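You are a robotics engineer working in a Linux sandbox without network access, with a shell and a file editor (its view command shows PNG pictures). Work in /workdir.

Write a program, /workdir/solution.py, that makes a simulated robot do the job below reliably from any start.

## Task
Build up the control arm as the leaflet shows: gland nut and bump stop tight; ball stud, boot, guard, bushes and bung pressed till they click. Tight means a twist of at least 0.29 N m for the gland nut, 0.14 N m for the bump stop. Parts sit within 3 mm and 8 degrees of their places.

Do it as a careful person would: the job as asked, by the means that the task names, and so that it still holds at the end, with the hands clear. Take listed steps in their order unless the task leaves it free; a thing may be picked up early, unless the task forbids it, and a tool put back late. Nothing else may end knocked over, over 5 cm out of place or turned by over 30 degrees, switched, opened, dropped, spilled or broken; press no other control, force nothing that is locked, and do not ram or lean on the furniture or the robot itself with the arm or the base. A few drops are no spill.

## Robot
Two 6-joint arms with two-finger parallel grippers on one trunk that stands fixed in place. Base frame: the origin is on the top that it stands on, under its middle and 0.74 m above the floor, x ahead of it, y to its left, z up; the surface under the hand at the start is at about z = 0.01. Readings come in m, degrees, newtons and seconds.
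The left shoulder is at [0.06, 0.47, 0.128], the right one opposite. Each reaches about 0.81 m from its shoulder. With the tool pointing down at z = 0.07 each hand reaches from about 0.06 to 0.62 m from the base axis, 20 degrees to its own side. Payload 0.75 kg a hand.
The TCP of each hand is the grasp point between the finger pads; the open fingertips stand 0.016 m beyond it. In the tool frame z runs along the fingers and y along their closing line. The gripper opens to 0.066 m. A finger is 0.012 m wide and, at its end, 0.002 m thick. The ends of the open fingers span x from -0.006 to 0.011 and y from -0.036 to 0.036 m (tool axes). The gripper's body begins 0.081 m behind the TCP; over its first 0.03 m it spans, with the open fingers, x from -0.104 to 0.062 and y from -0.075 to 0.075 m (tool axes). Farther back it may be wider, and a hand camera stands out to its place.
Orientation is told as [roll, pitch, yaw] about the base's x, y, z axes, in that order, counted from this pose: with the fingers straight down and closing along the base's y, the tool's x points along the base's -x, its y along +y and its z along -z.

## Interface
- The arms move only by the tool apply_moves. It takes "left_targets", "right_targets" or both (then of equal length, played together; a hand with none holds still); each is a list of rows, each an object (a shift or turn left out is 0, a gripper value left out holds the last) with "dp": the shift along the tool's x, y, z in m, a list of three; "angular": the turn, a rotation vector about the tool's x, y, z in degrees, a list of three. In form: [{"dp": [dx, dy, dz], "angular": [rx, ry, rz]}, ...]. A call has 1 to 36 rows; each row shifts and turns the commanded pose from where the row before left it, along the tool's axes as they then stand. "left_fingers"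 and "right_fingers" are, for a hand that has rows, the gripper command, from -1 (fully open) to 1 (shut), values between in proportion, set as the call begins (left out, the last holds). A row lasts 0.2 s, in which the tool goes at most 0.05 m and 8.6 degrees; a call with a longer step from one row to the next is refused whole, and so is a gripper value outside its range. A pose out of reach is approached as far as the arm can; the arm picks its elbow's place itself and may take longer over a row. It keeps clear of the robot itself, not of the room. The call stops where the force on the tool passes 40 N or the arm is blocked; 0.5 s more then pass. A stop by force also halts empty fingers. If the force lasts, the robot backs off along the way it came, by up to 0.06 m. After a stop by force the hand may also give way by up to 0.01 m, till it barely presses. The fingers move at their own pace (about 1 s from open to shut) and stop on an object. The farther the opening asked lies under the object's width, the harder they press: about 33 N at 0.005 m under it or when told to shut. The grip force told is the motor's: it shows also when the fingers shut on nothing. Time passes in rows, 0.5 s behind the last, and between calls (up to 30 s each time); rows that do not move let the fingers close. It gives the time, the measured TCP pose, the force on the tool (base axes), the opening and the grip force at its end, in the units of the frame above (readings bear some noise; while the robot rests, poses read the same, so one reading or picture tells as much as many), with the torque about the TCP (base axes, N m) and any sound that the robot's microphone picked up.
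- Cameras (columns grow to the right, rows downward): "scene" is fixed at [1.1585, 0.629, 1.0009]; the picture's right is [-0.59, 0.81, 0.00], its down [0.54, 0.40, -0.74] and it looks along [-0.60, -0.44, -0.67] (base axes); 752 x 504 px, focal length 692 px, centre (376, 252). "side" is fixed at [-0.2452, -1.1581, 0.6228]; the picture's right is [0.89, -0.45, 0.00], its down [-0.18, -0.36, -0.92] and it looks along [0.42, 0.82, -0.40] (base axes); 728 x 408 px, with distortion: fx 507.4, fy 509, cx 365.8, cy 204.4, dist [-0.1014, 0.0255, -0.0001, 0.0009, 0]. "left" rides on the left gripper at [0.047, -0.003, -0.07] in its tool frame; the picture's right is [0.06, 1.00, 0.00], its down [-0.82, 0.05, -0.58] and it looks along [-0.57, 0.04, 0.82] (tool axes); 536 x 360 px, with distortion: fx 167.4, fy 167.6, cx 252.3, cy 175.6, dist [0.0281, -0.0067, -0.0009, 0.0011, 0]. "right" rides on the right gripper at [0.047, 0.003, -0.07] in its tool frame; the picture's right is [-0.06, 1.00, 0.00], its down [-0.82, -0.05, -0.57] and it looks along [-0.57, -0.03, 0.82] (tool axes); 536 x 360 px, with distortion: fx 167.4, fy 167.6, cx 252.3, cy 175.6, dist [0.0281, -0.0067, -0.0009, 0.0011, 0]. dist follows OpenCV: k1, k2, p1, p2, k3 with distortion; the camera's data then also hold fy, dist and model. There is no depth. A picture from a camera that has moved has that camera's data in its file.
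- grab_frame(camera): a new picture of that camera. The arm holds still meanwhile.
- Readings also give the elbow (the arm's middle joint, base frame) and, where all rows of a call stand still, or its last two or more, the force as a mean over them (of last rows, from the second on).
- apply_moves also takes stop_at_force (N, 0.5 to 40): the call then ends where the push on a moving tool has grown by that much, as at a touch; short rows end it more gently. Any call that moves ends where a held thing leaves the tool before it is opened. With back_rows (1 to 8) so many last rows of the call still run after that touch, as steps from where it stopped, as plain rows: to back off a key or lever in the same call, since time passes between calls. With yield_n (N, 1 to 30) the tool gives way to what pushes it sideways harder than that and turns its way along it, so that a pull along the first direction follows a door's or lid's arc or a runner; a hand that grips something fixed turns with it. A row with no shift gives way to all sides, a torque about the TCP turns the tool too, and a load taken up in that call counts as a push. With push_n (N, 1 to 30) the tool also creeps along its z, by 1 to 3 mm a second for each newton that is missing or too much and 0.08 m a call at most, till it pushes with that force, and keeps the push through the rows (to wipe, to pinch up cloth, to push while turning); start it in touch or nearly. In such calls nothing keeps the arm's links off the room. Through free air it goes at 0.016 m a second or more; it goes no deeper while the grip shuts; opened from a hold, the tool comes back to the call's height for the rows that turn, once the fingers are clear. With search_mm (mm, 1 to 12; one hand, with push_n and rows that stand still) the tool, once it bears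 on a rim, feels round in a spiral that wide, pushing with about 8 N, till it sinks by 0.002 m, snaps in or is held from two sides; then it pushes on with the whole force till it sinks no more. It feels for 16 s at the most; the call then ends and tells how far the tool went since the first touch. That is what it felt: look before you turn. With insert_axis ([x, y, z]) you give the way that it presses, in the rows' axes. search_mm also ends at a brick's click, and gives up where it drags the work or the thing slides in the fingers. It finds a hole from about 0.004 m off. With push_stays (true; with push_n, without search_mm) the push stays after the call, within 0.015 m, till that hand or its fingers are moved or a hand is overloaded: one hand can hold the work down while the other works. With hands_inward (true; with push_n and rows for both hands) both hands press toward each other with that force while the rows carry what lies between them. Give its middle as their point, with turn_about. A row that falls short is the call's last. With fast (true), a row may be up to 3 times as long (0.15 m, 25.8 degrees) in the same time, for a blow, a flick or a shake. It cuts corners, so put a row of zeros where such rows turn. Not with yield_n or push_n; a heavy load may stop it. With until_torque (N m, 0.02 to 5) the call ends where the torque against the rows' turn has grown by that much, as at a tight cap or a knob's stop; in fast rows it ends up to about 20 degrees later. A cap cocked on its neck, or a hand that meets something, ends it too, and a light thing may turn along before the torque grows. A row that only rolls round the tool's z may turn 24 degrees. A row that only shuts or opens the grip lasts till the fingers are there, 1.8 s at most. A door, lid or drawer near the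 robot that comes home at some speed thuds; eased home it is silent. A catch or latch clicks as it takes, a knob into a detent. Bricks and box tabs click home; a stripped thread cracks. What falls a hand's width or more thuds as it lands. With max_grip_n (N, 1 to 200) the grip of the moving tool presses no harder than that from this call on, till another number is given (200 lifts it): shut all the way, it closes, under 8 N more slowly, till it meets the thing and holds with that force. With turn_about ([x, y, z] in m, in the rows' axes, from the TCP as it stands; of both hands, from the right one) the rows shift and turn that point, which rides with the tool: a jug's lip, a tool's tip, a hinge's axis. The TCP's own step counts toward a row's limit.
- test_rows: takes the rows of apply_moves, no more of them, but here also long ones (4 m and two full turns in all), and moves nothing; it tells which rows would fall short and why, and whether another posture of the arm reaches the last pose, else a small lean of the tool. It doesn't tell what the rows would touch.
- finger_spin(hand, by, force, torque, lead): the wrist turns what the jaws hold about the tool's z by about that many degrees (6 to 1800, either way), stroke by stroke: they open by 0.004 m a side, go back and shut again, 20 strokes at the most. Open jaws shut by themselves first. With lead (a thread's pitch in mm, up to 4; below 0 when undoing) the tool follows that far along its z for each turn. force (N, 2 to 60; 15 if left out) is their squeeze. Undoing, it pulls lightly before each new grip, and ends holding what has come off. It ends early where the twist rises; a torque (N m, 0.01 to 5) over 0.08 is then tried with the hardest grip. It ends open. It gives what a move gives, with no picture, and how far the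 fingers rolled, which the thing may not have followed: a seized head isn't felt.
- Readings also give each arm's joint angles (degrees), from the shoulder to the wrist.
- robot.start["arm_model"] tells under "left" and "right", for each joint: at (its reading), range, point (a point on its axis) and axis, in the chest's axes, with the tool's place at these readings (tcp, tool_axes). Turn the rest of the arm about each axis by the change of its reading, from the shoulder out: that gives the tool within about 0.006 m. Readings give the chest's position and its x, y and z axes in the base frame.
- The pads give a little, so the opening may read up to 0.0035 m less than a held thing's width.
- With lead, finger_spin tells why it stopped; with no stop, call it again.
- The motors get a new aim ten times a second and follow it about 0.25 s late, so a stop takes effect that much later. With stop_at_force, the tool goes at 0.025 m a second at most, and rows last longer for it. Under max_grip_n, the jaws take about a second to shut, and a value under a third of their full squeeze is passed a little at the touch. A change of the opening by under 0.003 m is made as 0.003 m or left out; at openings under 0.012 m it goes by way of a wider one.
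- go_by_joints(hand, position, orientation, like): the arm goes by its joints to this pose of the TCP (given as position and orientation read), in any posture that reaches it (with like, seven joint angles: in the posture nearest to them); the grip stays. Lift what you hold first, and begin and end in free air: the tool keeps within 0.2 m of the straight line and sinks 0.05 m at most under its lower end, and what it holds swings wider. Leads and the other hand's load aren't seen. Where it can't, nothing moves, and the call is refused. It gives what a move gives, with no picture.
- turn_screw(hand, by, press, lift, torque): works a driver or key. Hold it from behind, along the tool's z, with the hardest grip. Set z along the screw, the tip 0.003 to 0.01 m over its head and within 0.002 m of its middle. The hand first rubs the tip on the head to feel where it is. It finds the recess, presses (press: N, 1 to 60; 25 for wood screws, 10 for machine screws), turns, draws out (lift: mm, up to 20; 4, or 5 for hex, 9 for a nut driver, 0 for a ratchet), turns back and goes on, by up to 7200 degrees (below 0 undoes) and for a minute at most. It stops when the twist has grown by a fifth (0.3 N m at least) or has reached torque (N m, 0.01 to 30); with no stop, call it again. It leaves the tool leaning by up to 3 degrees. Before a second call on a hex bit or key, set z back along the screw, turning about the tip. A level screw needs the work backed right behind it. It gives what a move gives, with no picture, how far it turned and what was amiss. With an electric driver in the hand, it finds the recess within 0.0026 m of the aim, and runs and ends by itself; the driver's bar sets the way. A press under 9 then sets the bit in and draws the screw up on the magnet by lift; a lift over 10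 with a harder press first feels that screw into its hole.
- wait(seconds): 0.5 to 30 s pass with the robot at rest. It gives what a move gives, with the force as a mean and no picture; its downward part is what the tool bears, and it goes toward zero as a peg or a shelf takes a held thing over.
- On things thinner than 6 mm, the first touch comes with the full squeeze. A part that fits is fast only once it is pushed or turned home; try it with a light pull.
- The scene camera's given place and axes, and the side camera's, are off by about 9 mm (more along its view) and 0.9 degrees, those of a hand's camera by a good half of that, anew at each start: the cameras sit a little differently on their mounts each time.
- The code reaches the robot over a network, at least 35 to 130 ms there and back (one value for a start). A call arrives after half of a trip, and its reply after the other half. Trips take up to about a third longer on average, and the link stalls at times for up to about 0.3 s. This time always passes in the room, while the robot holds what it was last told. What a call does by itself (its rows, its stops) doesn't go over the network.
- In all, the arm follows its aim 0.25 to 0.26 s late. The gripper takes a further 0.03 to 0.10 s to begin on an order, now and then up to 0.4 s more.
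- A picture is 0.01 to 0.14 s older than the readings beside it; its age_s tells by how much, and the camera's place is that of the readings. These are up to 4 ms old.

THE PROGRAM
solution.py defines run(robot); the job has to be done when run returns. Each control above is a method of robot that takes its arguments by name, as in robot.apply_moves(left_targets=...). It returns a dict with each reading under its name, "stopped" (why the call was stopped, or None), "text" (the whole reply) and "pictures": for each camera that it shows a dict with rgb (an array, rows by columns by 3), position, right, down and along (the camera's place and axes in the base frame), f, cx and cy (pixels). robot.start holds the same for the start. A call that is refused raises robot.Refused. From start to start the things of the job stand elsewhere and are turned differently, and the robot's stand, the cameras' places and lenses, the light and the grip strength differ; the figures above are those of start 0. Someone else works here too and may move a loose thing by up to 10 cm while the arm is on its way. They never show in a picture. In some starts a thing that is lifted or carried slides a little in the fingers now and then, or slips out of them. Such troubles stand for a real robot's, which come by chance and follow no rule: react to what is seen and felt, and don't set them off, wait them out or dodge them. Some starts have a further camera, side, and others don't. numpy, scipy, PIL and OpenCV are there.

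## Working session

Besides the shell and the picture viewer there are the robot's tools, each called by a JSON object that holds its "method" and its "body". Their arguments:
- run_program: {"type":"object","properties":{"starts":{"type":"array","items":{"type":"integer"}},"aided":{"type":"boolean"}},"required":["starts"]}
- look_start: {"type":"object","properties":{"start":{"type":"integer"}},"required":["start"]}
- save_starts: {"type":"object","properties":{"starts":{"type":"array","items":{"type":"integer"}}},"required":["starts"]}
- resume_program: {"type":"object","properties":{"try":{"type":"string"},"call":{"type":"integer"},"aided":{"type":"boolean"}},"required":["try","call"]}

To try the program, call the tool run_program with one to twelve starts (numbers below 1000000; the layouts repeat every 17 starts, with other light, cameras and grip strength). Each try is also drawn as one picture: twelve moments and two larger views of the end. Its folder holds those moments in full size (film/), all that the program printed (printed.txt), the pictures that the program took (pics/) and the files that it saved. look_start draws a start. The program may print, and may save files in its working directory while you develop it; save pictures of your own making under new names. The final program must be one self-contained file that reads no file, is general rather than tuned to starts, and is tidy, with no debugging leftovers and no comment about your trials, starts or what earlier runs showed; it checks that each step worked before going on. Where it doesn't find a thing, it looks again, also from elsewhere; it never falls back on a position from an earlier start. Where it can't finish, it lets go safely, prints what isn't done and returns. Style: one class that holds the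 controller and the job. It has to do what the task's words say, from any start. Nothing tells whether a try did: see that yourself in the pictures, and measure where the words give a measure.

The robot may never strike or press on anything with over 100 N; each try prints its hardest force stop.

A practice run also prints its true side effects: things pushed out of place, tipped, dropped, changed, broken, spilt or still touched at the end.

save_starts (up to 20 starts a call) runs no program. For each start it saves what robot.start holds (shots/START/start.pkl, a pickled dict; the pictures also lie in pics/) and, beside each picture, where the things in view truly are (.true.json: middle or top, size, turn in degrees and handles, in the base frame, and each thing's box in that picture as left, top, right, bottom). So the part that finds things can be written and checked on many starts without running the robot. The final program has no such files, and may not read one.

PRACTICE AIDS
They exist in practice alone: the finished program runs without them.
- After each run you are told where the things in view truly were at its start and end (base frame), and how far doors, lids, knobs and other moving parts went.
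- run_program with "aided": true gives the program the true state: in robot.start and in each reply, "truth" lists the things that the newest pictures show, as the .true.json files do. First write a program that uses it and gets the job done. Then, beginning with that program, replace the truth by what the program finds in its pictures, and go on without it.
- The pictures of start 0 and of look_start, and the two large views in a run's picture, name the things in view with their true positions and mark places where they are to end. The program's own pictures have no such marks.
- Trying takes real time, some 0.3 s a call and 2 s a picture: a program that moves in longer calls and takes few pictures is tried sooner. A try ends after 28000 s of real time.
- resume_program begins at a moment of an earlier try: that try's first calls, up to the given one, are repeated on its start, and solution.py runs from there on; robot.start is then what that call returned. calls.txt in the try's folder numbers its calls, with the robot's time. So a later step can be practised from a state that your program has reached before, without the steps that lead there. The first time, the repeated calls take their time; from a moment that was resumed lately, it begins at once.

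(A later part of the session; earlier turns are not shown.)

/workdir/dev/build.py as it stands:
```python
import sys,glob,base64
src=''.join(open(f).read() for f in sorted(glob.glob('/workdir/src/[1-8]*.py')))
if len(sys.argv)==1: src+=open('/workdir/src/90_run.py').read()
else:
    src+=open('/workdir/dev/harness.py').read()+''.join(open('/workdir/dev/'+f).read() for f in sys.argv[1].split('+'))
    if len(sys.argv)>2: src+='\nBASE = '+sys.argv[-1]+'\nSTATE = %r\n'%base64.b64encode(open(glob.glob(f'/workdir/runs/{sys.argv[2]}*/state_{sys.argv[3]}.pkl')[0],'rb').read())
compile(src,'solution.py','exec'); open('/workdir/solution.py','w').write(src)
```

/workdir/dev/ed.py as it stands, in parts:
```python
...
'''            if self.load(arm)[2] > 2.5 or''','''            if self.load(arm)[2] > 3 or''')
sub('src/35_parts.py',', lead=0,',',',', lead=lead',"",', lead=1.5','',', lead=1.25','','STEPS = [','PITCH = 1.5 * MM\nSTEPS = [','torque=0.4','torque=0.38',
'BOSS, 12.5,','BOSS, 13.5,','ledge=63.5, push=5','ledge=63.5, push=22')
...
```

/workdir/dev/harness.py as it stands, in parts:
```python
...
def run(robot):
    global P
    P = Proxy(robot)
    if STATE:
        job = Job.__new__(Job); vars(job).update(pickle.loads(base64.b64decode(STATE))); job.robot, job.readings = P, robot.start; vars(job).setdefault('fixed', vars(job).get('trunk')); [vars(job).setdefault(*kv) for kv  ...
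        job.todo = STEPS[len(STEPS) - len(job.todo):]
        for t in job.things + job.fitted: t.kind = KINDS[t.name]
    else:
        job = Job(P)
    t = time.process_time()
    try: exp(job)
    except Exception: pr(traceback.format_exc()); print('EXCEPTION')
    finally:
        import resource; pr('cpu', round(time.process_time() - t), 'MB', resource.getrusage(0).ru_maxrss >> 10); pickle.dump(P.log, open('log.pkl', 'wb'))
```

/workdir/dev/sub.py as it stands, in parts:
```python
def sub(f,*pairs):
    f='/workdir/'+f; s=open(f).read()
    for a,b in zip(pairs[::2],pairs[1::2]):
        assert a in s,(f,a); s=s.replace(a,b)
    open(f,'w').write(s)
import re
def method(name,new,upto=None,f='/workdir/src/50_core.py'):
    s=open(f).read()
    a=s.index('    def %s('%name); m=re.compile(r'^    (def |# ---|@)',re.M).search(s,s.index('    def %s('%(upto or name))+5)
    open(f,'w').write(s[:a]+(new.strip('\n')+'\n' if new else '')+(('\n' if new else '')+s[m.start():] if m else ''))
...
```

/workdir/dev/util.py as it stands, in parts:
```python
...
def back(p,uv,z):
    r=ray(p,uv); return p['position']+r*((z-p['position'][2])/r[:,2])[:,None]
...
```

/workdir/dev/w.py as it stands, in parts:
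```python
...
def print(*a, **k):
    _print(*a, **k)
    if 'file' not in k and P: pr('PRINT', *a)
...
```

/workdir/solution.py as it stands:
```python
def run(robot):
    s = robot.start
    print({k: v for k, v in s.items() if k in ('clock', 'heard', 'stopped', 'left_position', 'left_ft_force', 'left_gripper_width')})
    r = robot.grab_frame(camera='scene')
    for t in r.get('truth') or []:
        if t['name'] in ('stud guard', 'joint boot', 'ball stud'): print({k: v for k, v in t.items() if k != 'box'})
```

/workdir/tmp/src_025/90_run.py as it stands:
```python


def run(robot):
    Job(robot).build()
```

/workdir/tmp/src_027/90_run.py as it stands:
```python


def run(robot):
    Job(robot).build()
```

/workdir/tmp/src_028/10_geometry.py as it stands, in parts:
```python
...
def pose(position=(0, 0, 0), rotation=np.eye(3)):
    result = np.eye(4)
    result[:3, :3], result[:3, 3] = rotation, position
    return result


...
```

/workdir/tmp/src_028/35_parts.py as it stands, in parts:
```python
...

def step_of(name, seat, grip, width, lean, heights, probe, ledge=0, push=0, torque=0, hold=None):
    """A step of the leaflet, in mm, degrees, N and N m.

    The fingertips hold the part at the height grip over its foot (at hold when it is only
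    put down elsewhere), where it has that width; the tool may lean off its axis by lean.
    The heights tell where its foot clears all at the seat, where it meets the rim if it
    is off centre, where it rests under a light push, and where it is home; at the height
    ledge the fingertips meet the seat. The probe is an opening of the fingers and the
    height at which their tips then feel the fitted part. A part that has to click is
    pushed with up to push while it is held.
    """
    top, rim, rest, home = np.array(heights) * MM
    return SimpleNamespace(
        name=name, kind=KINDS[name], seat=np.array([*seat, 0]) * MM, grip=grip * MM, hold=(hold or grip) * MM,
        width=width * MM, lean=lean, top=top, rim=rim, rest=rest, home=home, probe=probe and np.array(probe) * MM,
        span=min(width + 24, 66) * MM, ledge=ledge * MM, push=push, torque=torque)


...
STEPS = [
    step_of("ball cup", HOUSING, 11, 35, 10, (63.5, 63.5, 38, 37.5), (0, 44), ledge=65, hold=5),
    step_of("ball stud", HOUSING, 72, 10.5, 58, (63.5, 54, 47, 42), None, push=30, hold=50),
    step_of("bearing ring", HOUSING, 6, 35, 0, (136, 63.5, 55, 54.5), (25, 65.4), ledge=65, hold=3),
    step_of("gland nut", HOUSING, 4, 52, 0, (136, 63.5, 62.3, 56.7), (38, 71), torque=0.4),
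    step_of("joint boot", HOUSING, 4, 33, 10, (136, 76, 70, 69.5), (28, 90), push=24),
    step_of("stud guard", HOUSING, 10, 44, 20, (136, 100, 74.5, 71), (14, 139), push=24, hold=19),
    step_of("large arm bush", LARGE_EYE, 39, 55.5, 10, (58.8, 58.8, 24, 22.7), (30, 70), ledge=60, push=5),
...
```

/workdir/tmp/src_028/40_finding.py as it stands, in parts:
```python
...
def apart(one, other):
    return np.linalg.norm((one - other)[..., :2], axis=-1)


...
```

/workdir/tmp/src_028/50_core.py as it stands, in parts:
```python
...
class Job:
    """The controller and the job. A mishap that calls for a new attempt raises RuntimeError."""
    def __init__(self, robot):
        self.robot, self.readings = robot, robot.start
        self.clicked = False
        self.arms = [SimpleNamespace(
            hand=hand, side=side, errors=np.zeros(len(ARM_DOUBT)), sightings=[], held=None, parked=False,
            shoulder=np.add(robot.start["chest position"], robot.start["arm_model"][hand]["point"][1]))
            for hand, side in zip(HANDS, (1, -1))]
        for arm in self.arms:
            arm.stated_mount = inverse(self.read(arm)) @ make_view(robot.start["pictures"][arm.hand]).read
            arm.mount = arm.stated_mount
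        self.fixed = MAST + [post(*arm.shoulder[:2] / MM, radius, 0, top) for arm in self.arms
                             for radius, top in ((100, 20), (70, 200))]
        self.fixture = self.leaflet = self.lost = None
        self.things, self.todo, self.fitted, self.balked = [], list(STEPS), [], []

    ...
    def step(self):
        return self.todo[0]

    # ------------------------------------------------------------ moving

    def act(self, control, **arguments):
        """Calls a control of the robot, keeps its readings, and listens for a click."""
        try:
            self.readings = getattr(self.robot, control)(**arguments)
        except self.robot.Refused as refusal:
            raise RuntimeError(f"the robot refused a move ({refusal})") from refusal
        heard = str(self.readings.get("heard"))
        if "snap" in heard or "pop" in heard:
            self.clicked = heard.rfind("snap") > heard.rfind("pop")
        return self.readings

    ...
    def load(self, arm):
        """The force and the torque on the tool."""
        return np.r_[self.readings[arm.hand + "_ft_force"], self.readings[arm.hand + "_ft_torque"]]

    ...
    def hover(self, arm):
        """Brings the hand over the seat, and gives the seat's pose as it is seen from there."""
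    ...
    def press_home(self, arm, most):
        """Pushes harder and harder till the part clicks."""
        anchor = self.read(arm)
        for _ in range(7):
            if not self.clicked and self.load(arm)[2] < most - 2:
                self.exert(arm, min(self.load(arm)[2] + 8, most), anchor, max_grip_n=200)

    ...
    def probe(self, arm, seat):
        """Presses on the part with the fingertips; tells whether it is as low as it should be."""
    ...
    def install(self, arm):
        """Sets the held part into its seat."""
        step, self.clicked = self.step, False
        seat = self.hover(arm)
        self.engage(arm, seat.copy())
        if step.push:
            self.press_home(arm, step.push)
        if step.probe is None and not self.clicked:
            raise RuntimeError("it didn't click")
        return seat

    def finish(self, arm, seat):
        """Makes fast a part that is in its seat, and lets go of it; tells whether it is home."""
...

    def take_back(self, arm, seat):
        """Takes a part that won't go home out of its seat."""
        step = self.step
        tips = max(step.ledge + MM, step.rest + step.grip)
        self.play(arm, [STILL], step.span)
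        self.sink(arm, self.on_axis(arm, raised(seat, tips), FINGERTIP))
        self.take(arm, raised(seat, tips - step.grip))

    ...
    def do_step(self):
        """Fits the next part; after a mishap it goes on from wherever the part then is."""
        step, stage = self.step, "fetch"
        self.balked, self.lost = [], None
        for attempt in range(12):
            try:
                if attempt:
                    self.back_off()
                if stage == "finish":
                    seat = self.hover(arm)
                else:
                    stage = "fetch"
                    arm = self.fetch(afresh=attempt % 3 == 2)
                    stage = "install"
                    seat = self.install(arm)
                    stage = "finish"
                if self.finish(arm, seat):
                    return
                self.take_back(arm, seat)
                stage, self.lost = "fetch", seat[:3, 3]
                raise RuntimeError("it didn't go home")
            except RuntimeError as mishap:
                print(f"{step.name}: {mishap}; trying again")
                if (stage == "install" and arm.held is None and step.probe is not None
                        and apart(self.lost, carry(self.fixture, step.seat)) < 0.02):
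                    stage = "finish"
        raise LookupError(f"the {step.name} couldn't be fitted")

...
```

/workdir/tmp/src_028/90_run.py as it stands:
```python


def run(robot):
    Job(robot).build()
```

```bash
cd /workdir; grep -oh "'heard': '[^']*'" runs/*/out.txt | sort | uniq -c; cd dev; python3 - <<'EOF'
from sub import *
sub('src/50_core.py',
'''        self.clicked = False
        self.arms''','''        self.clicks = 0
        self.arms''',
'''keeps its readings, and listens for a click."""''','''keeps its readings, and counts the clicks less the pops."""''',
'''        if "snap" in heard or "pop" in heard:
            self.clicked = heard.rfind("snap") > heard.rfind("pop")
''','''        self.clicks += heard.count("snap") - heard.count("pop")
''',
'''        return self.todo[0]

''','''        return self.todo[0]

    @property
    def clicked(self):
        return self.clicks > 0

''',
'''        """Pushes harder and harder till the part clicks."""''',
'''        """Pushes harder and harder till the part clicks. A stacked part gets the whole
        push, since a click may come from one beneath it."""''',
'''            if not self.clicked and self.load(arm)[2] < most - 2:''',
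'''            if (self.step.stacked or not self.clicked) and self.load(arm)[2] < most - 2:''',
'''        step, self.clicked = self.step, False
''','''        step, self.clicks = self.step, 0
''',
'''    def take_back(self, arm, seat):''','''    def mend(self, arm):
        """Presses the nearest push fit again if one has popped and not clicked back."""
        fits = [step for step in STEPS[:-len(self.todo)] if step.push and step.probe is not None]
        if self.clicks < 0 and fits:
            self.todo.insert(0, min(fits[::-1], key=lambda step: apart(step.seat, self.step.seat)))
            try:
                self.probe(arm, self.hover(arm))
                if self.clicks < 0:
                    print(f"The {self.step.name} may have come loose.")
            finally:
                self.todo.pop(0)

    def take_back(self, arm, seat):''',
'''                if self.finish(arm, seat):
                    return
''','''                if self.finish(arm, seat):
                    self.mend(arm)
                    return
''')
sub('src/35_parts.py',
'torque=0, hold=None):','torque=0, hold=None, stacked=False):',
'''    pushed with up to push while it is held.
''','''    pushed with up to push while it is held; a stacked one sits on other push fits.
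''',
'push=push, torque=torque)','push=push, torque=torque, stacked=stacked)',
'(28, 90), push=24)','(28, 90), push=24, stacked=True)',
'(14, 139), push=24, hold=19)','(14, 139), push=30, hold=19, stacked=True)')
sub('dev/harness.py',"(('lost', None), ('balked', []), ('dropped', False))]","(('lost', None), ('balked', []), ('clicks', 0))]; vars(job).pop('clicked', 0)")
EOF
grep -n "clicked\|clicks" ../src/50_core.py; awk 'length>120 {print FILENAME": "FNR": "length}' ../src/*.py
```

```text
      3 'heard': 'pop'
    116 'heard': 'snap'
     40 'heard': 'thud'
35:        self.clicks = 0
53:    def clicked(self):
54:        return self.clicks > 0
59:        """Calls a control of the robot, keeps its readings, and counts the clicks less the pops."""
65:        self.clicks += heard.count("snap") - heard.count("pop")
595:        """Pushes harder and harder till the part clicks. A stacked part gets the whole
599:            if (self.step.stacked or not self.clicked) and self.load(arm)[2] < most - 2:
671:        step, self.clicks = self.step, 0
676:        if step.probe is None and not self.clicked:
686:            if (step.push and self.clicked or self.probe(arm, seat)) and tight and (self.clicked or not step.push):
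693:        """Presses the nearest push fit again if one has popped and not clicked back."""
695:        if self.clicks < 0 and fits:
699:                if self.clicks < 0:
```

```bash
cd /workdir/dev; python3 - <<'EOF'
from sub import *
sub('src/50_core.py',
'''        self.clicks = 0
        self.arms''','''        self.sounds = []
        self.arms''',
'''keeps its readings, and counts the clicks less the pops."""''','''and keeps its readings and what was heard."""''',
'''        heard = str(self.readings.get("heard"))
        self.clicks += heard.count("snap") - heard.count("pop")
''','''        self.sounds += re.findall("snap|pop", str(self.readings.get("heard")))
''',
'''    def clicked(self):
        return self.clicks > 0
''','''    def clicks(self):
        """How many more push fits have clicked home than have popped loose during this fitting."""
        return self.sounds.count("snap") - self.sounds.count("pop")
''',
'self.step.stacked or not self.clicked','self.step.stacked or self.clicks < 1',
'step, self.clicks = self.step, 0','step, self.sounds = self.step, []',
'step.probe is None and not self.clicked','step.probe is None and self.clicks < 1',
'''            if (step.push and self.clicked or self.probe(arm, seat)) and tight and (self.clicked or not step.push):
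''','''            down = step.push and self.clicks > 0 or self.probe(arm, seat)
            if down and tight and (self.sounds[-1:] == ["snap"] or not step.push):
''')
sub('dev/harness.py',"('clicks', 0)","('sounds', [])")
EOF
cat > x12.py <<'EOF'
# guard aimed off centre; a pop faked during the sleeve step
_hover = Job.hover; _engage = Job.engage
def hover(j, arm):
    s = _hover(j, arm)
    return pose((0.001, -0.0015, 0)) @ s if j.step.name == 'stud guard' and arm.held is not None else s
def engage(j, arm, seat):
    _engage(j, arm, seat)
    if j.step.name == 'bush sleeve': j.sounds.append('pop')
Job.hover, Job.engage = hover, engage
def exp(j):
    for _ in range(4): j.do_step(); j.todo.pop(0)
EOF
python3 build.py w.py+x12.py 032_start37 317
```

```text
(no output)
```

{"method": "resume_program", "body": {"try": "032_start37", "call": 317, "aided": true}}

```text
start 37: the program ran to its end; ended at 706 s after 170 calls; force stops 0; side effects: none; picture: runs/035_start37/film.png
truly, at the start (base frame, m): ball cup middle [0.257, 0.202, 0.009], turned 91.0 degrees; bearing ring middle [0.471, 0.003, 0.005], turned 88.0 degrees; bush sleeve middle [0.305, -0.403, 0.024], turned -5.0 degrees; bush sleeve middle [0.336, -0.322, 0.024], turned -42.0 degrees; ball stud middle [0.423, 0.482, 0.047], turned -20.0 degrees; gland nut middle [0.557, 0.296, 0.009], turned -60.0 degrees; joint boot middle [0.461, 0.367, 0.012], turned 131.0 degrees; stud guard middle [0.314, 0.317, 0.033], turned 80.0 degrees; small arm bush middle [0.413, -0.334, 0.022], turned 97.0 degrees; large arm bush middle [0.457, -0.475, 0.022], turned 3.0 degrees; bump stop middle [0.087, -0.175, 0.02], turned 162.0 degrees; drain bung middle [0.491, -0.178, 0.01],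 turned 94.0 degrees; leaflet middle [0.659, -0.052, 0.133], turned -94.0 degrees
truly, at the end (base frame, m): ball cup middle [0.285, 0.1, 0.046], turned 90.0 degrees; bearing ring middle [0.285, 0.1, 0.059], turned 160.0 degrees; bush sleeve middle [0.305, -0.403, 0.024], turned -5.0 degrees; bush sleeve middle [0.385, -0.205, 0.046], turned -45.0 degrees; ball stud middle [0.285, 0.1, 0.089], turned -76.0 degrees; gland nut middle [0.285, 0.1, 0.065], turned -115.0 degrees; joint boot middle [0.285, 0.1, 0.081], turned 75.0 degrees; stud guard middle [0.285, 0.1, 0.104], turned 47.0 degrees; small arm bush middle [0.26, -0.135, 0.045], turned 140.0 degrees; large arm bush middle [0.385, -0.205, 0.045], turned 18.0 degrees; bump stop middle [0.087, -0.175, 0.02], turned 162.0 degrees; drain bung middle [0.491, -0.178, 0.01], turned 94.0 degrees; leaflet middle [0.659, -0.052, 0.133], turned -94.0 degrees
The large arm bush may have come loose.
```

```bash
cd /workdir/dev; W=170 ./lg 35 37 340 358 | sed "s/{'push_n': 4}//"; W=150 ./lg 35 37 460 500 mend
```

```text
[340 532s] . l engage/sink part [0.9 -2.3 117. -0. 0.] w43.0 F [0.3, 0.0, 1.4] 
[341 533s] . l engage/sink part [0.6 -1.5 106.9 -0.1 0.] w43.0 F [0.7, -0.3, 1.4] 
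[342 534s] . l engage/sink part [1.3 -2.4 101.3 -0.1 0.1] w43.0 F [-0.9, -0.5, 3.8] 
[343 536s] . l engage/press part [1.1 -2. 100.8 -0.1 0.] w43.0 F [-1.3, 1.0, 5.7]  
[344 540s] . l engage/press part [-0.4 1. 79.4 0.2 -0.5] w43.0 F [0.3, -2.4, -1.6] {'push_n': 7, 'search_mm': 3} {'stopped': 'row 6 (left hand): it sank and bears again, 
[345 541s] . l engage/sink part [-0.1 0.6 77.5 0. -0.2] w43.0 F [-0.4, -1.1, 2.7] 
[346 543s] . l engage/press part [-0.3 1.1 74.6 -0.1 -0.1] w43.0 F [-1.9, 3.3, 8.7]  
[347 544s] . l press_home/exert part [-0.9 1.5 73.8 -0.3 0.3] w43.0 F [0.9, -1.8, 13.8] 
[348 545s] . l press_home/exert part [-1.1 1.7 73.6 -0.1 0.4] w43.0 F [1.0, -1.0, 15.4] 
[349 546s] . l press_home/exert part [-0.8 2.2 72.8 -0. 0.2] w43.0 F [-0.1, 0.2, 20.3] {'heard': 'snap'}
[350 547s] . l press_home/exert part [-0.9 2.3 72.7 0.1 -0.3] w43.0 F [-1.8, 2.0, 28.5] 
[351 548s] . l let_go/relax/exert part [-0.8 2.3 72.7 0.4 -0.9] w43.0 F [-3.9, 7.1, 4.7] 
[352 549s] . l let_go/relax/exert part [-0.8 2.4 72.6 0.5 -1.] w43.0 F [-0.1, 0.7, 0.2] 
[353 550s] . l let_go tip [-1.9 3.8 80.6 -0.6 1.3] w66.1 F [-2.0, 2.6, -0.7] 
[354 552s] . l let_go/lift tip [-1.8 4.7 144.8 -1.4 2.7] w66.1 F [0.8, -0.4, -1.6] 
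[355 553s] . l lift tip [-1.4 4.3 155.7 -1.5 2.9] w66.1 F [0.2, 0.3, -2.3] 
[355 553s] CHECKPOINT 355 STEP large arm bush
[355 553s] plan lbush(0.456,-0.475)0.87 right fit cost 0.7 lean 0 q [-1. 15. 104. 0. 61. -16.]
[356 557s] . l approach/make_room/park/travel tip [316.1 496.8 205.8 0.4 -1.9] w66.1 F [3.2, -0.4, 1.3] 
[357 560s] . r approach/travel tip [454.7 -474.7 94.2 -0.5 0.] w66.1 F [-2.0, 0.0, -1.0] 
[358 560s] scan + lbush(0.457,-0.476)0.89 -
[472 692s] . r mend/hover/travel tip [390.1 -204.9 109.8 1.2 0.8] w15.7 F [1.5, 0.9, 1.7] 
[473 694s] . r mend/hover tip [387. -207.3 74.9 0.6 0.4] w15.7 F [0.1, 0.3, 1.1] 
[475 695s] . r mend/probe tip [384.3 -207.7 79.1 -0.5 -0.1] w29.7 F [-2.3, -1.8, -0.8] 
[476 696s] . r mend/probe tip [384.3 -207.7 79.4 -0.5 -0.1] w29.7 F [-2.6, -2.2, -0.5] 
[477 697s] . r mend/probe/sink tip [386.9 -206.9 75.6 0. -0.4] w29.7 F [-1.1, -1.0, 0.9] 
[478 698s] . r mend/probe/sink tip [388.7 -204. 75.2 0.5 0.3] w29.7 F [0.8, 0.4, 1.0] 
[479 698s] . r mend/probe/sink tip [385.9 -206.6 69.6 0.3 -0.1] w29.7 F [0.8, -0.2, 1.1] 
[480 699s] . r mend/probe/sink tip [385.8 -206.9 68.4 0.2 -0.1] w29.7 F [-2.1, -3.0, 4.2] 
[481 700s] . r mend/probe/sink tip [386.2 -206.4 68.2 0.2 0.1] w29.7 F [-5.4, -3.4, 15.9] 
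[482 701s] . r mend/probe/press_home/exert tip [386.2 -206.7 68.2 0.1 0.2] w29.7 F [3.7, 2.6, 15.5] 
[483 702s] . r mend/probe/press_home/exert tip [386.3 -206.7 68.1 0.1 0.2] w29.7 F [0.3, -0.6, 24.9] 
[484 703s] . r mend/probe/press_home/exert tip [386.3 -206.8 68. 0.1 0.2] w29.7 F [4.2, 3.6, 33.3] 
[485 704s] . r mend/probe/let_go/relax/exert tip [389.2 -204. 68.4 0.5 0.6] w29.7 F [-3.6, -2.6, 0.6] 
[486 705s] . r mend/probe/let_go tip [390.1 -201.2 68.3 0.9 1.] w33.9 F [-2.9, -1.8, 2.5] 
[487 706s] . r mend/probe/let_go/lift tip [389.1 -202.3 78.1 0.1 0.3] w33.9 F [0.4, 1.1, -1.9] 
```

```bash
cd /workdir; cat > dev/aims.py <<'EOF'
import sys,glob,re,numpy as np,collections
D=collections.defaultdict(list)
for pat in sys.argv[1:]:
  for f in sorted(glob.glob(f'/workdir/runs/{pat}*/out.txt')):
    step=loc=last=None
    for l in open(f):
        m=re.search(r'STEP (.*)',l)
        if m: step=m.group(1)
        if '] local' in l: loc=np.array(re.search(r'local \[([^]]*)\]',l).group(1).split(),float); last=None
        m=re.search(r'install/(engage/press|press_home/exert) part \[([^]]*)\]',l)
        if m: last=np.array(m.group(2).split(),float)
        if 'finish' in l and last is not None: D[step].append(np.r_[last[:2],loc[:2]]); last=None
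for k,v in D.items():
    v=np.array(v); e=np.hypot(*v[:,:2].T); g=np.hypot(*(v[:,:2]+v[:,2:]).T); h=np.hypot(*(v[:,:2]+v[:,2:]/2).T)
    print(f'{k:15s} n{len(v)} local rms {np.sqrt((e**2).mean()):.2f} max {e.max():.1f} | global {np.sqrt((g**2).mean()):.2f} max {g.max():.1f} | half {np.sqrt((h**2).mean()):.2f} | mean',v[:,:2].mean(0).round(1),v[:,2:].mean(0).round(1))
EOF
python3 dev/aims.py 018 02[0-2] 027 032
```

```text
ball cup        n13 local rms 1.81 max 3.5 | global 1.86 max 3.1 | half 1.74 | mean [-1.2  0.7] [-0.3 -0.5]
ball stud       n13 local rms 1.56 max 2.5 | global 1.46 max 2.6 | half 1.41 | mean [-0.6 -0.4] [ 0.2 -0.4]
bearing ring    n13 local rms 2.11 max 3.0 | global 1.73 max 2.8 | half 1.85 | mean [-1.6  0.7] [ 0.3 -0.7]
gland nut       n12 local rms 1.26 max 1.8 | global 1.29 max 2.2 | half 1.18 | mean [-0.7 -0.4] [ 0.2 -0.5]
joint boot      n11 local rms 2.10 max 3.7 | global 2.36 max 4.4 | half 2.17 | mean [-1.1 -0.7] [ 0.2 -0.5]
stud guard      n11 local rms 1.99 max 2.7 | global 1.47 max 2.3 | half 1.67 | mean [-1.5  0.6] [ 0.3 -0.6]
large arm bush  n11 local rms 0.96 max 1.3 | global 1.14 max 1.5 | half 0.97 | mean [ 0.  -0.1] [-0.6  0.1]
small arm bush  n11 local rms 1.53 max 2.8 | global 1.19 max 2.3 | half 1.31 | mean [-0.6  0.4] [0.3 0.3]
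bush sleeve     n22 local rms 1.17 max 2.3 | global 1.02 max 2.1 | half 1.03 | mean [-0.3 -0.2] [-0.1  0.2]
bump stop       n11 local rms 1.44 max 2.3 | global 1.24 max 2.3 | half 1.26 | mean [-0.7 -0.3] [ 0.4 -0.2]
drain bung      n10 local rms 1.60 max 2.3 | global 1.58 max 2.2 | half 1.56 | mean [-1.1 -0.6] [-0.  0.]
```

```bash
cd /workdir/dev; python3 build.py; cd ..; rm -rf tmp/src_036; cp -r src tmp/src_036; awk 'length>120' solution.py | wc -l; grep -c "clicked\b" solution.py; grep -n "self.clicked" solution.py; python3 -B -c "import solution"
```

```text
0
2
```

{"method": "run_program", "body": {"starts": [41,42,43,44,45,46,47,48,49,50]}}

```text
start 41: the program ran to its end; ended at 836 s after 628 calls; force stops 0; side effects: none; picture: runs/036_start41/film.png
truly, at the start (base frame, m): ball cup middle [0.351, 0.234, 0.009], turned -49.0 degrees; bearing ring middle [0.48, 0.266, 0.005], turned 152.0 degrees; bush sleeve middle [0.392, -0.509, 0.024], turned 43.0 degrees; bush sleeve middle [0.527, -0.212, 0.024], turned -37.0 degrees; ball stud middle [0.555, 0.22, 0.047], turned -49.0 degrees; gland nut middle [0.485, 0.463, 0.009], turned 168.0 degrees; joint boot middle [0.535, 0.047, 0.012], turned 55.0 degrees; stud guard middle [0.244, 0.439, 0.033], turned -40.0 degrees; small arm bush middle [0.357, -0.312, 0.022], turned -36.0 degrees; large arm bush middle [0.496, -0.37, 0.022], turned -120.0 degrees; bump stop middle [0.407, -0.415, 0.02], turned -49.0 degrees; drain bung middle [0.257, -0.243, 0.01], turned 90.0 degrees; leaflet middle [0.715, -0.02, 0.133], turned -87.0 degrees
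truly, at the end (base frame, m): bearing ring middle [0.335, 0.15, 0.059], turned 137.0 degrees; bush sleeve middle [0.31, -0.085, 0.046], turned 100.0 degrees; bush sleeve middle [0.435, -0.155, 0.046], turned -37.0 degrees; ball stud middle [0.335, 0.15, 0.089], turned -62.0 degrees; gland nut middle [0.335, 0.15, 0.065], turned 113.0 degrees; joint boot middle [0.335, 0.15, 0.081], turned 58.0 degrees; stud guard middle [0.335, 0.15, 0.104], turned -70.0 degrees; small arm bush middle [0.31, -0.085, 0.045], turned -7.0 degrees; large arm bush middle [0.435, -0.155, 0.045], turned -105.0 degrees; bump stop middle [0.333, 0.055, 0.074], turned 63.0 degrees; drain bung middle [0.387, -0.075, 0.063], turned 75.0 degrees; parts bin middle [0.715, -0.53, 0.063], turned -88.0 degrees
The control arm is built up.

start 42: the program ran to its end; ended at 914 s after 628 calls; force stops 0; side effects: none; picture: runs/036_start42/film.png
truly, at the start (base frame, m): ball cup middle [0.319, 0.26, 0.009], turned 32.0 degrees; bearing ring middle [0.405, 0.265, 0.005], turned 97.0 degrees; bush sleeve middle [0.213, -0.302, 0.024], turned -48.0 degrees; bush sleeve middle [0.474, -0.403, 0.024], turned -101.0 degrees; ball stud middle [0.365, 0.342, 0.047], turned -95.0 degrees; gland nut middle [0.178, 0.246, 0.009], turned 92.0 degrees; joint boot middle [0.632, 0.386, 0.012], turned 59.0 degrees; stud guard middle [0.488, 0.345, 0.033], turned -13.0 degrees; small arm bush middle [0.615, -0.498, 0.022], turned -57.0 degrees; large arm bush middle [0.333, -0.465, 0.022], turned 126.0 degrees; bump stop middle [0.293, -0.541, 0.02], turned 78.0 degrees; drain bung middle [0.239, -0.369, 0.01], turned -178.0 degrees; leaflet middle [0.685, -0.165, 0.133],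 turned -96.0 degrees
truly, at the end (base frame, m): ball cup middle [0.335, 0.05, 0.046], turned 18.0 degrees; bearing ring middle [0.335, 0.05, 0.059], turned 66.0 degrees; bush sleeve middle [0.31, -0.185, 0.046], turned -48.0 degrees; bush sleeve middle [0.435, -0.256, 0.046], turned -83.0 degrees; ball stud middle [0.335, 0.05, 0.089], turned -127.0 degrees; gland nut middle [0.335, 0.05, 0.065], turned 32.0 degrees; joint boot middle [0.335, 0.05, 0.081], turned 14.0 degrees; stud guard middle [0.335, 0.05, 0.104], turned -57.0 degrees; small arm bush middle [0.31, -0.185, 0.045], turned 50.0 degrees; large arm bush middle [0.435, -0.255, 0.045], turned 157.0 degrees; bump stop middle [0.333, -0.045, 0.074], turned 158.0 degrees; drain bung middle [0.387, -0.175, 0.063], turned -164.0 degrees
gland nut: it is no longer there; trying again
The control arm is built up.

start 43: the program ran to its end; ended at 1144 s after 762 calls; force stops 0; side effects: none; picture: runs/036_start43/film.png
truly, at the start (base frame, m): ball cup middle [0.539, 0.141, 0.009], turned 38.0 degrees; bearing ring middle [0.613, 0.476, 0.005], turned -13.0 degrees; bush sleeve middle [0.376, -0.325, 0.024], turned -156.0 degrees; bush sleeve middle [0.543, -0.02, 0.024], turned 80.0 degrees; ball stud middle [0.314, 0.367, 0.047], turned 6.0 degrees; gland nut middle [0.474, 0.44, 0.009], turned -72.0 degrees; joint boot middle [0.394, 0.315, 0.012], turned 151.0 degrees; stud guard middle [0.204, 0.22, 0.033], turned -120.0 degrees; small arm bush middle [0.154, -0.098, 0.022], turned 105.0 degrees; large arm bush middle [0.384, -0.183, 0.022], turned -63.0 degrees; bump stop middle [0.499, -0.334, 0.02], turned 99.0 degrees; drain bung middle [0.176, -0.358,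 0.01], turned 175.0 degrees; leaflet middle [0.697, 0.101, 0.133], turned -86.0 degrees
truly, at the end (base frame, m): ball cup middle [0.335, 0.25, 0.046], turned 40.0 degrees; bearing ring middle [0.335, 0.25, 0.059], turned -43.0 degrees; bush sleeve middle [0.31, 0.015, 0.046], turned -128.0 degrees; bush sleeve middle [0.435, -0.055, 0.046], turned 55.0 degrees; ball stud middle [0.335, 0.25, 0.089], turned -11.0 degrees; gland nut middle [0.335, 0.25, 0.065], turned -93.0 degrees; joint boot middle [0.335, 0.25, 0.081], turned -149.0 degrees; stud guard middle [0.335, 0.25, 0.104], turned -106.0 degrees; small arm bush middle [0.31, 0.015, 0.045], turned 89.0 degrees; large arm bush middle [0.435, -0.055, 0.045], turned -61.0 degrees; bump stop middle [0.333, 0.155, 0.074], turned -177.0 degrees; drain bung middle [0.176, -0.358, 0.01], turned 175.0 degrees; parts bin middle [0.715, -0.43, 0.063], turned -88.0 degrees
gland nut: it is no longer there; trying again
gland nut: it slipped out of the fingers; trying again
bush sleeve: it slipped out of the fingers; trying again
drain bung: the fingers didn't get round it; trying again
drain bung: the right arm stopped: out of reach; trying again
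drain bung: the right arm stopped: out of reach; trying again
drain bung: the right arm stopped: out of reach; trying again
drain bung: the right arm stopped: out of reach; trying again
drain bung: the right arm stopped: out of reach; trying again
drain bung: the right arm stopped: out of reach; trying again
drain bung: the right arm stopped: out of reach; trying again
drain bung: the right arm stopped: out of reach; trying again
drain bung: the right arm stopped: out of reach; trying again
drain bung: the right arm stopped: out of reach; trying again
drain bung: the right arm stopped: out of reach; trying again
Stopped, since the drain bung couldn't be fitted. Not done: drain bung.

start 44: the program ran to its end; ended at 922 s after 617 calls; force stops 0; side effects: none; picture: runs/036_start44/film.png
truly, at the start (base frame, m): ball cup middle [0.542, 0.347, 0.009], turned -115.0 degrees; bearing ring middle [0.202, 0.286, 0.005], turned -27.0 degrees; bush sleeve middle [0.17, -0.265, 0.024], turned -87.0 degrees; bush sleeve middle [0.395, -0.374, 0.024], turned 140.0 degrees; ball stud middle [0.116, 0.257, 0.047], turned 169.0 degrees; gland nut middle [0.425, 0.029, 0.009], turned 66.0 degrees; joint boot middle [0.397, 0.196, 0.012], turned -87.0 degrees; stud guard middle [0.433, 0.275, 0.033], turned 174.0 degrees; small arm bush middle [0.202, -0.373, 0.022], turned -90.0 degrees; large arm bush middle [0.126, -0.107, 0.022], turned -159.0 degrees; bump stop middle [0.39, -0.303, 0.02], turned -108.0 degrees; drain bung middle [0.443, -0.16, 0.01], turned -138.0 degrees; leaflet middle [0.594, -0.062, 0.133], turned -95.0 degrees
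truly, at the end (base frame, m): ball cup middle [0.235, 0.1, 0.046], turned -156.0 degrees; bush sleeve middle [0.335, -0.205, 0.046], turned -102.0 degrees; bush sleeve middle [0.21, -0.135, 0.046], turned -156.0 degrees; ball stud middle [0.235, 0.1, 0.089], turned -172.0 degrees; gland nut middle [0.235, 0.1, 0.065], turned 10.0 degrees; joint boot middle [0.235, 0.1, 0.081], turned -73.0 degrees; stud guard middle [0.235, 0.1, 0.104], turned 137.0 degrees; small arm bush middle [0.21, -0.135, 0.045], turned -51.0 degrees; large arm bush middle [0.335, -0.205, 0.045], turned 125.0 degrees; bump stop middle [0.233, 0.005, 0.074], turned -112.0 degrees; drain bung middle [0.287, -0.125, 0.063], turned -137.0 degrees; parts bin middle [0.615, -0.58, 0.063], turned -88.0 degrees
small arm bush: it slipped out of the fingers; trying again
The control arm is built up.

start 45: the program ran to its end; ended at 783 s after 566 calls; force stops 0; side effects: none; picture: runs/036_start45/film.png
truly, at the start (base frame, m): ball cup middle [0.403, 0.318, 0.009], turned -85.0 degrees; bearing ring middle [0.486, 0.348, 0.005], turned 66.0 degrees; bush sleeve middle [0.464, -0.427, 0.024], turned -29.0 degrees; bush sleeve middle [0.072, -0.09, 0.024], turned -24.0 degrees; ball stud middle [0.119, -0.074, 0.047], turned -98.0 degrees; gland nut middle [0.06, 0.091, 0.009], turned 18.0 degrees; joint boot middle [0.377, 0.148, 0.012], turned -90.0 degrees; stud guard middle [0.233, 0.318, 0.033], turned 63.0 degrees; small arm bush middle [0.187, -0.401, 0.022], turned -6.0 degrees; large arm bush middle [0.531, -0.271, 0.022], turned 4.0 degrees; bump stop middle [0.309, -0.527, 0.02], turned 112.0 degrees; drain bung middle [0.095, -0.214, 0.01], turned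 -76.0 degrees; leaflet middle [0.528, 0.022, 0.133], turned -90.0 degrees; parts bin middle [0.615, -0.63, 0.063], turned -88.0 degrees
truly, at the end (base frame, m): ball cup middle [0.235, 0.05, 0.046], turned -146.0 degrees; bearing ring middle [0.235, 0.05, 0.059], turned 21.0 degrees; bush sleeve middle [0.335, -0.255, 0.046], turned 0.0 degrees; bush sleeve middle [0.21, -0.185, 0.046], turned -55.0 degrees; ball stud middle [0.235, 0.05, 0.089], turned -72.0 degrees; gland nut middle [0.235, 0.05, 0.065], turned -82.0 degrees; joint boot middle [0.235, 0.05, 0.081], turned -89.0 degrees; stud guard middle [0.235, 0.05, 0.104], turned 48.0 degrees; small arm bush middle [0.21, -0.185, 0.045], turned 24.0 degrees; large arm bush middle [0.335, -0.255, 0.045], turned 34.0 degrees; bump stop middle [0.233, -0.045, 0.074], turned -163.0 degrees; drain bung middle [0.287, -0.175, 0.063], turned -106.0 degrees; parts bin middle [0.615, -0.63, 0.063], turned -88.0 degrees
The control arm is built up.

start 46: the program ran to its end; ended at 1052 s after 721 calls; force stops 0; side effects: none; picture: runs/036_start46/film.png
truly, at the start (base frame, m): ball cup middle [0.201, -0.103, 0.009], turned 5.0 degrees; bearing ring middle [0.527, 0.291, 0.005], turned 8.0 degrees; bush sleeve middle [0.397, -0.4, 0.024], turned -148.0 degrees; bush sleeve middle [0.203, -0.3, 0.024], turned 106.0 degrees; ball stud middle [0.496, 0.154, 0.047], turned 96.0 degrees; gland nut middle [0.294, 0.199, 0.009], turned 90.0 degrees; joint boot middle [0.656, 0.252, 0.012], turned -68.0 degrees; stud guard middle [0.593, 0.362, 0.033], turned -132.0 degrees; small arm bush middle [0.61, -0.459, 0.022], turned -91.0 degrees; large arm bush middle [0.487, -0.446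, 0.022], turned 86.0 degrees; bump stop middle [0.251, -0.367, 0.02], turned 138.0 degrees; drain bung middle [0.155, -0.344, 0.01], turned 6.0 degrees; leaflet middle [0.606, -0.102, 0.133], turned -93.0 degrees
truly, at the end (base frame, m): ball cup middle [0.335, 0.05, 0.046], turned 28.0 degrees; bearing ring middle [0.336, 0.049, 0.059], turned -68.0 degrees; bush sleeve middle [0.435, -0.255, 0.046], turned -116.0 degrees; bush sleeve middle [0.31, -0.185, 0.046], turned 104.0 degrees; ball stud middle [0.335, 0.05, 0.089], turned -151.0 degrees; gland nut middle [0.335, 0.05, 0.065], turned 30.0 degrees; joint boot middle [0.335, 0.05, 0.081], turned -108.0 degrees; stud guard middle [0.335, 0.05, 0.104], turned -175.0 degrees; small arm bush middle [0.31, -0.185, 0.045], turned -49.0 degrees; large arm bush middle [0.435, -0.255, 0.045], turned 115.0 degrees; bump stop middle [0.333, -0.045, 0.074], turned 173.0 degrees; drain bung middle [0.387, -0.175, 0.063], turned -10.0 degrees
ball stud: it caught on the way into its seat; trying again
ball stud: it didn't click; trying again
gland nut: it is no longer there; trying again
The control arm is built up.

start 47: the program ran to its end; ended at 863 s after 628 calls; force stops 0; side effects: none; picture: runs/036_start47/film.png
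truly, at the start (base frame, m): ball cup middle [0.311, 0.279, 0.009], turned 31.0 degrees; bearing ring middle [0.447, 0.502, 0.005], turned 159.0 degrees; bush sleeve middle [0.633, -0.401, 0.024], turned -60.0 degrees; bush sleeve middle [0.195, -0.272, 0.024], turned 81.0 degrees; ball stud middle [0.182, 0.348, 0.047], turned -150.0 degrees; gland nut middle [0.558, 0.422, 0.009], turned -175.0 degrees; joint boot middle [0.568, 0.255, 0.012], turned -28.0 degrees; stud guard middle [0.428, 0.354, 0.033], turned -143.0 degrees; small arm bush middle [0.568, -0.327, 0.022], turned -170.0 degrees; large arm bush middle [0.557, -0.175, 0.022], turned -172.0 degrees; bump stop middle [0.307, -0.316, 0.02], turned 31.0 degrees; drain bung middle [0.481, -0.38, 0.01], turned -3.0 degrees; leaflet middle [0.715, 0.098, 0.133], turned -89.0 degrees
truly, at the end (base frame, m): ball cup middle [0.335, 0.15, 0.046], turned 17.0 degrees; bearing ring middle [0.335, 0.15, 0.059], turned 113.0 degrees; bush sleeve middle [0.31, -0.085, 0.046], turned 62.0 degrees; bush sleeve middle [0.435, -0.155, 0.046], turned 64.0 degrees; ball stud middle [0.335, 0.15, 0.089], turned -150.0 degrees; gland nut middle [0.335, 0.15, 0.065], turned 129.0 degrees; joint boot middle [0.335, 0.15, 0.081], turned -42.0 degrees; stud guard middle [0.335, 0.15, 0.104], turned -176.0 degrees; small arm bush middle [0.31, -0.085, 0.045], turned -125.0 degrees; large arm bush middle [0.435, -0.155, 0.045], turned -171.0 degrees; bump stop middle [0.333, 0.055, 0.074], turned 106.0 degrees; drain bung middle [0.387, -0.075, 0.063], turned 41.0 degrees; parts bin middle [0.715, -0.53, 0.063], turned -88.0 degrees
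small arm bush: it is no longer there; trying again
The control arm is built up.

start 48: the program ran to its end; ended at 926 s after 625 calls; force stops 0; side effects: none; picture: runs/036_start48/film.png
truly, at the start (base frame, m): ball cup middle [0.497, 0.215, 0.009], turned -33.0 degrees; bearing ring middle [0.295, 0.2, 0.005], turned -16.0 degrees; bush sleeve middle [0.128, -0.311, 0.024], turned 31.0 degrees; bush sleeve middle [0.507, -0.507, 0.024], turned -168.0 degrees; ball stud middle [0.319, 0.412, 0.047], turned 48.0 degrees; gland nut middle [0.087, 0.213, 0.009], turned 10.0 degrees; joint boot middle [0.414, 0.388, 0.012], turned 12.0 degrees; stud guard middle [0.211, 0.215, 0.033], turned -133.0 degrees; small arm bush middle [0.476, -0.132, 0.022], turned -2.0 degrees; large arm bush middle [0.116, -0.071, 0.022], turned -113.0 degrees; bump stop middle [0.591, -0.367, 0.02], turned -155.0 degrees; drain bung middle [0.323, -0.381, 0.01], turned -22.0 degrees; leaflet middle [0.637, 0.02, 0.133], turned -90.0 degrees
truly, at the end (base frame, m): ball cup middle [0.285, 0.1, 0.046], turned -20.0 degrees; bearing ring middle [0.285, 0.1, 0.059], turned -27.0 degrees; bush sleeve middle [0.385, -0.205, 0.046], turned 12.0 degrees; bush sleeve middle [0.26, -0.135, 0.046], turned -103.0 degrees; ball stud middle [0.285, 0.1, 0.089], turned 5.0 degrees; gland nut middle [0.285, 0.1, 0.065], turned 35.0 degrees; joint boot middle [0.285, 0.1, 0.081], turned -36.0 degrees; stud guard middle [0.285, 0.1, 0.104], turned -104.0 degrees; small arm bush middle [0.26, -0.135, 0.045], turned 14.0 degrees; large arm bush middle [0.385, -0.205, 0.045], turned -148.0 degrees; bump stop middle [0.283, 0.005, 0.074], turned -103.0 degrees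; drain bung middle [0.337, -0.125, 0.063], turned 11.0 degrees; parts bin middle [0.665, -0.58, 0.063], turned -88.0 degrees
bearing ring: it is no longer there; trying again
joint boot: the left arm stopped: stopped in row 2 (left hand): the held thing left the tool; the commanded pose is now the measured one; trying again
The control arm is built up.

start 49: the program ran to its end; ended at 850 s after 598 calls; force stops 0; side effects: none; picture: runs/036_start49/film.png
truly, at the start (base frame, m): ball cup middle [0.328, 0.317, 0.009], turned -1.0 degrees; bearing ring middle [0.225, 0.334, 0.005], turned -141.0 degrees; bush sleeve middle [0.378, -0.361, 0.024], turned -157.0 degrees; bush sleeve middle [0.157, -0.226, 0.024], turned 28.0 degrees; ball stud middle [0.435, 0.279, 0.047], turned 28.0 degrees; gland nut middle [0.532, 0.208, 0.009], turned -11.0 degrees; joint boot middle [0.152, 0.353, 0.012], turned 20.0 degrees; stud guard middle [0.418, 0.415, 0.033], turned 129.0 degrees; small arm bush middle [0.185, -0.316, 0.022], turned 120.0 degrees; large arm bush middle [0.538, -0.199, 0.022], turned 114.0 degrees; bump stop middle [0.512, -0.416, 0.02], turned 56.0 degrees; drain bung middle [0.31, -0.457, 0.01], turned 124.0 degrees; leaflet middle [0.702, -0.098, 0.133], turned -94.0 degrees
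truly, at the end (base frame, m): ball cup middle [0.336, 0.05, 0.046], turned 0.0 degrees; bearing ring middle [0.335, 0.049, 0.059], turned -157.0 degrees; bush sleeve middle [0.435, -0.255, 0.046], turned -140.0 degrees; bush sleeve middle [0.31, -0.185, 0.046], turned -7.0 degrees; ball stud middle [0.336, 0.05, 0.089], turned -4.0 degrees; gland nut middle [0.335, 0.05, 0.065], turned -60.0 degrees; joint boot middle [0.335, 0.05, 0.081], turned 111.0 degrees; stud guard middle [0.336, 0.05, 0.104], turned 96.0 degrees; small arm bush middle [0.31, -0.185, 0.045], turned 104.0 degrees; large arm bush middle [0.435, -0.255, 0.045], turned 114.0 degrees; bump stop middle [0.333, -0.045, 0.074], turned 110.0 degrees; drain bung middle [0.387, -0.175, 0.063], turned 169.0 degrees
stud guard: it is no longer there; trying again
The control arm is built up.

start 50: the program ran to its end; ended at 898 s after 642 calls; force stops 0; side effects: none; picture: runs/036_start50/film.png
truly, at the start (base frame, m): ball cup middle [0.599, 0.258, 0.009], turned 175.0 degrees; bearing ring middle [0.195, 0.1, 0.005], turned 5.0 degrees; bush sleeve middle [0.304, -0.627, 0.024], turned -94.0 degrees; bush sleeve middle [0.174, -0.177, 0.024], turned 22.0 degrees; ball stud middle [0.462, 0.241, 0.047], turned 110.0 degrees; gland nut middle [0.437, 0.422, 0.009], turned -78.0 degrees; joint boot middle [0.313, 0.27, 0.012], turned 138.0 degrees; stud guard middle [0.222, 0.352, 0.033], turned 123.0 degrees; small arm bush middle [0.392, -0.41, 0.022], turned 149.0 degrees; large arm bush middle [0.539, -0.168, 0.022], turned -5.0 degrees; bump stop middle [0.341, -0.515, 0.02], turned -87.0 degrees; drain bung middle [0.176, -0.379, 0.01], turned -78.0 degrees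; leaflet middle [0.701, -0.038, 0.133], turned -93.0 degrees
truly, at the end (base frame, m): ball cup middle [0.335, 0.05, 0.046], turned 130.0 degrees; bearing ring middle [0.335, 0.05, 0.059], turned 19.0 degrees; bush sleeve middle [0.31, -0.185, 0.046], turned -14.0 degrees; bush sleeve middle [0.435, -0.255, 0.046], turned -25.0 degrees; ball stud middle [0.335, 0.05, 0.089], turned 93.0 degrees; gland nut middle [0.335, 0.05, 0.065], turned -131.0 degrees; joint boot middle [0.335, 0.05, 0.081], turned 105.0 degrees; stud guard middle [0.335, 0.05, 0.104], turned 95.0 degrees; small arm bush middle [0.31, -0.185, 0.045], turned -167.0 degrees; large arm bush middle [0.435, -0.255, 0.045], turned -5.0 degrees; bump stop middle [0.333, -0.045, 0.074], turned -15.0 degrees; drain bung middle [0.387, -0.175, 0.063], turned -80.0 degrees
bush sleeve: it caught on the way into its seat; trying again
bush sleeve: it caught on the way into its seat; trying again
The control arm is built up.
```

```bash
cd /workdir/runs/036_start43; awk '$1>690' calls.txt | sed 's/ s apply_moves//; s/ s grab_frame/ PIC/' | tr '\n' ';'; echo; ls pics | tail -12; cd /workdir/dev; W=260 ./lg 20 26 567 585; grep -n "def sheet" -A12 util.py
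```

```text
691 1008.5;692 1009.6;693 1010.4;694 1011.2;695 1012.0;696 1012.8;697 1013.5;698 1014.3;699 1015.1;700 1015.8;701 1016.6;702 1017.4;703 1018.1;704 1018.9;705 1019.9;706 1022.1;707 1024.7;708 1024.8 PIC;709 1029.9;710 1030.6;711 1032.6;712 1035.4;713 1035.5 PIC;714 1040.5;715 1041.3;716 1043.3;717 1046.1;718 1046.2 PIC;719 1051.2;720 1052.0;721 1054.0;722 1056.7;723 1056.8 PIC;724 1061.9;725 1062.6;726 1064.6;727 1067.4;728 1067.5 PIC;729 1072.5;730 1073.3;731 1075.3;732 1078.0;733 1078.1 PIC;734 1083.2;735 1083.9;736 1085.9;737 1088.8;738 1088.9 PIC;739 1093.9;740 1094.7;741 1096.7;742 1099.4;743 1099.5 PIC;744 1104.5;745 1105.3;746 1107.3;747 1110.0;748 1110.1 PIC;749 1115.3;750 1116.1;751 1118.2;752 1120.9;753 1121.0 PIC;754 1126.1;755 1126.8;756 1128.8;757 1131.9;758 1131.9 PIC;759 1137.0;760 1137.7;761 1139.7;762 1143.9;
782_right.json
782_right.png
787_right.json
787_right.png
792_right.json
792_right.png
797_right.json
797_right.png
803_right.json
803_right.png
808_right.json
808_right.png
[567 795s] . l lift tip [-1.6 2. 110.6 -0.4 0.6] w3.9 F [0.0, -0.3, -2.7] 
[567 795s] CHECKPOINT 567 STEP drain bung
[567 795s] plan dbung(0.176,-0.355)0.58 right fit cost 5.1 lean 10 q [32. -24. 155. 13. 49. -96.]
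[568 799s] . l approach/make_room/park/travel tip [319. 499.1 205.2 0.7 -1.6] w3.9 F [2.8, -0.2, 0.6] 
[569 805s] . r approach/travel tip [178.3 -356.2 71.8 -4.8 8.] w65.4 F [2.2, 0.5, 2.1] 
[570 805s] scan + dbung(0.175,-0.356)0.95 -
[571 806s] . r pick tip [177.9 -356.4 62.3 -4.4 8.2] w65.4 F [0.3, -0.5, 2.7] {'right hand out of reach, approached as far as the arm can': "row 2 (row 2: the arm would
[571 806s] PRINT drain bung: the right arm stopped: out of reach; trying again
[572 807s] . r back_off/let_go tip [177.8 -356.5 62.2 -4.4 8.2] w65.4 F [0.3, -0.1, 1.9] 
[573 808s] . r back_off/let_go/lift tip [174.8 -356.9 161.8 -5.1 8.1] w65.4 F [-0.4, 0.7, -1.6] 
[573 808s] plan dbung(0.175,-0.356)0.95 right fit cost 5.3 lean 10 q [32. -24. 156. 13. 49. -97.]
[574 810s] . r approach/travel tip [177.8 -355.1 76.8 -4.4 8.9] w65.4 F [0.3, 1.1, 1.5] 
[575 810s] scan + dbung(0.175,-0.356)0.70 -
[576 811s] . r pick tip [177.4 -355. 63.1 -4.5 9.] w65.4 F [0.0, 0.5, 2.6] {'right hand out of reach, approached as far as the arm can': "row 2 (row 2: the arm would
[576 811s] PRINT drain bung: the right arm stopped: out of reach; trying again
[577 812s] . r back_off/let_go tip [177.3 -355. 62.9 -4.5 9.] w65.4 F [0.0, 0.6, 2.0] 
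[578 814s] . r back_off/let_go/lift tip [174.3 -354.6 161.1 -5.3 8.6] w65.4 F [0.4, -0.4, -1.4] 
[578 814s] plan dbung(0.175,-0.356)0.70 right fit cost 5.3 lean 10 q [32. -24. 156. 13. 49. -97.]
[579 816s] . r approach/travel tip [180.1 -355.7 77.7 -3.9 8.8] w65.4 F [0.2, -0.1, 2.0] 
[580 816s] scan + dbung(0.175,-0.356)1.00 -
[581 817s] . r pick tip [178.7 -355.7 61.1 -4.4 8.6] w65.4 F [0.1, 0.3, 2.1] {'right hand out of reach, approached as far as the arm can': "row 2 (row 2: the arm would
[581 817s] PRINT drain bung: the right arm stopped: out of reach; trying again
[582 818s] . r back_off/let_go tip [178.5 -355.7 60.9 -4.4 8.6] w65.4 F [1.0, -0.6, 1.8] 
[583 820s] . r back_off/let_go/lift tip [176.1 -355.8 161.1 -5.3 8.3] w65.4 F [0.4, 0.0, -2.2] 
[583 820s] plan dbung(0.175,-0.356)1.00 right fit cost 5.3 lean 10 q [32. -24. 156. 13. 49. -97.]
[584 822s] . r approach/travel tip [178.6 -355.5 77. -3.9 9.2] w65.4 F [-0.6, 0.1, 1.5] 
[585 822s] scan + dbung(0.175,-0.356)0.70 -
6:def sheet(ims,cols,fn='/workdir/tmp/a.png'):
7-    h=max(i.shape[0] for i in ims); w=max(i.shape[1] for i in ims)
8-    rows=(len(ims)+cols-1)//cols
9-    W=np.zeros((rows*h,cols*w,3),np.uint8)
10-    for k,i in enumerate(ims):
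11-        if i.ndim==2: i=np.dstack([i]*3)
12-        W[k//cols*h:k//cols*h+i.shape[0],k%cols*w:k%cols*w+i.shape[1]]=i
13-    s=min(1,(1.3e6/W.shape[0]/W.shape[1])**.5)
14-    if s<1: W=cv2.resize(W,None,fx=s,fy=s,interpolation=cv2.INTER_AREA)
15-    Image.fromarray(W).save(fn)
16-def Kof(p): return np.array([[p['f'],0,p['cx']],[0,p.get('fy',p['f']),p['cy']],[0,0,1.]]),np.array(p.get('dist',np.zeros(5)),float)
17-def Rof(p):
18-    R=np.stack([p['right'],p['down'],p['along']],1); u,_,v=np.linalg.svd(R); return u@v
```

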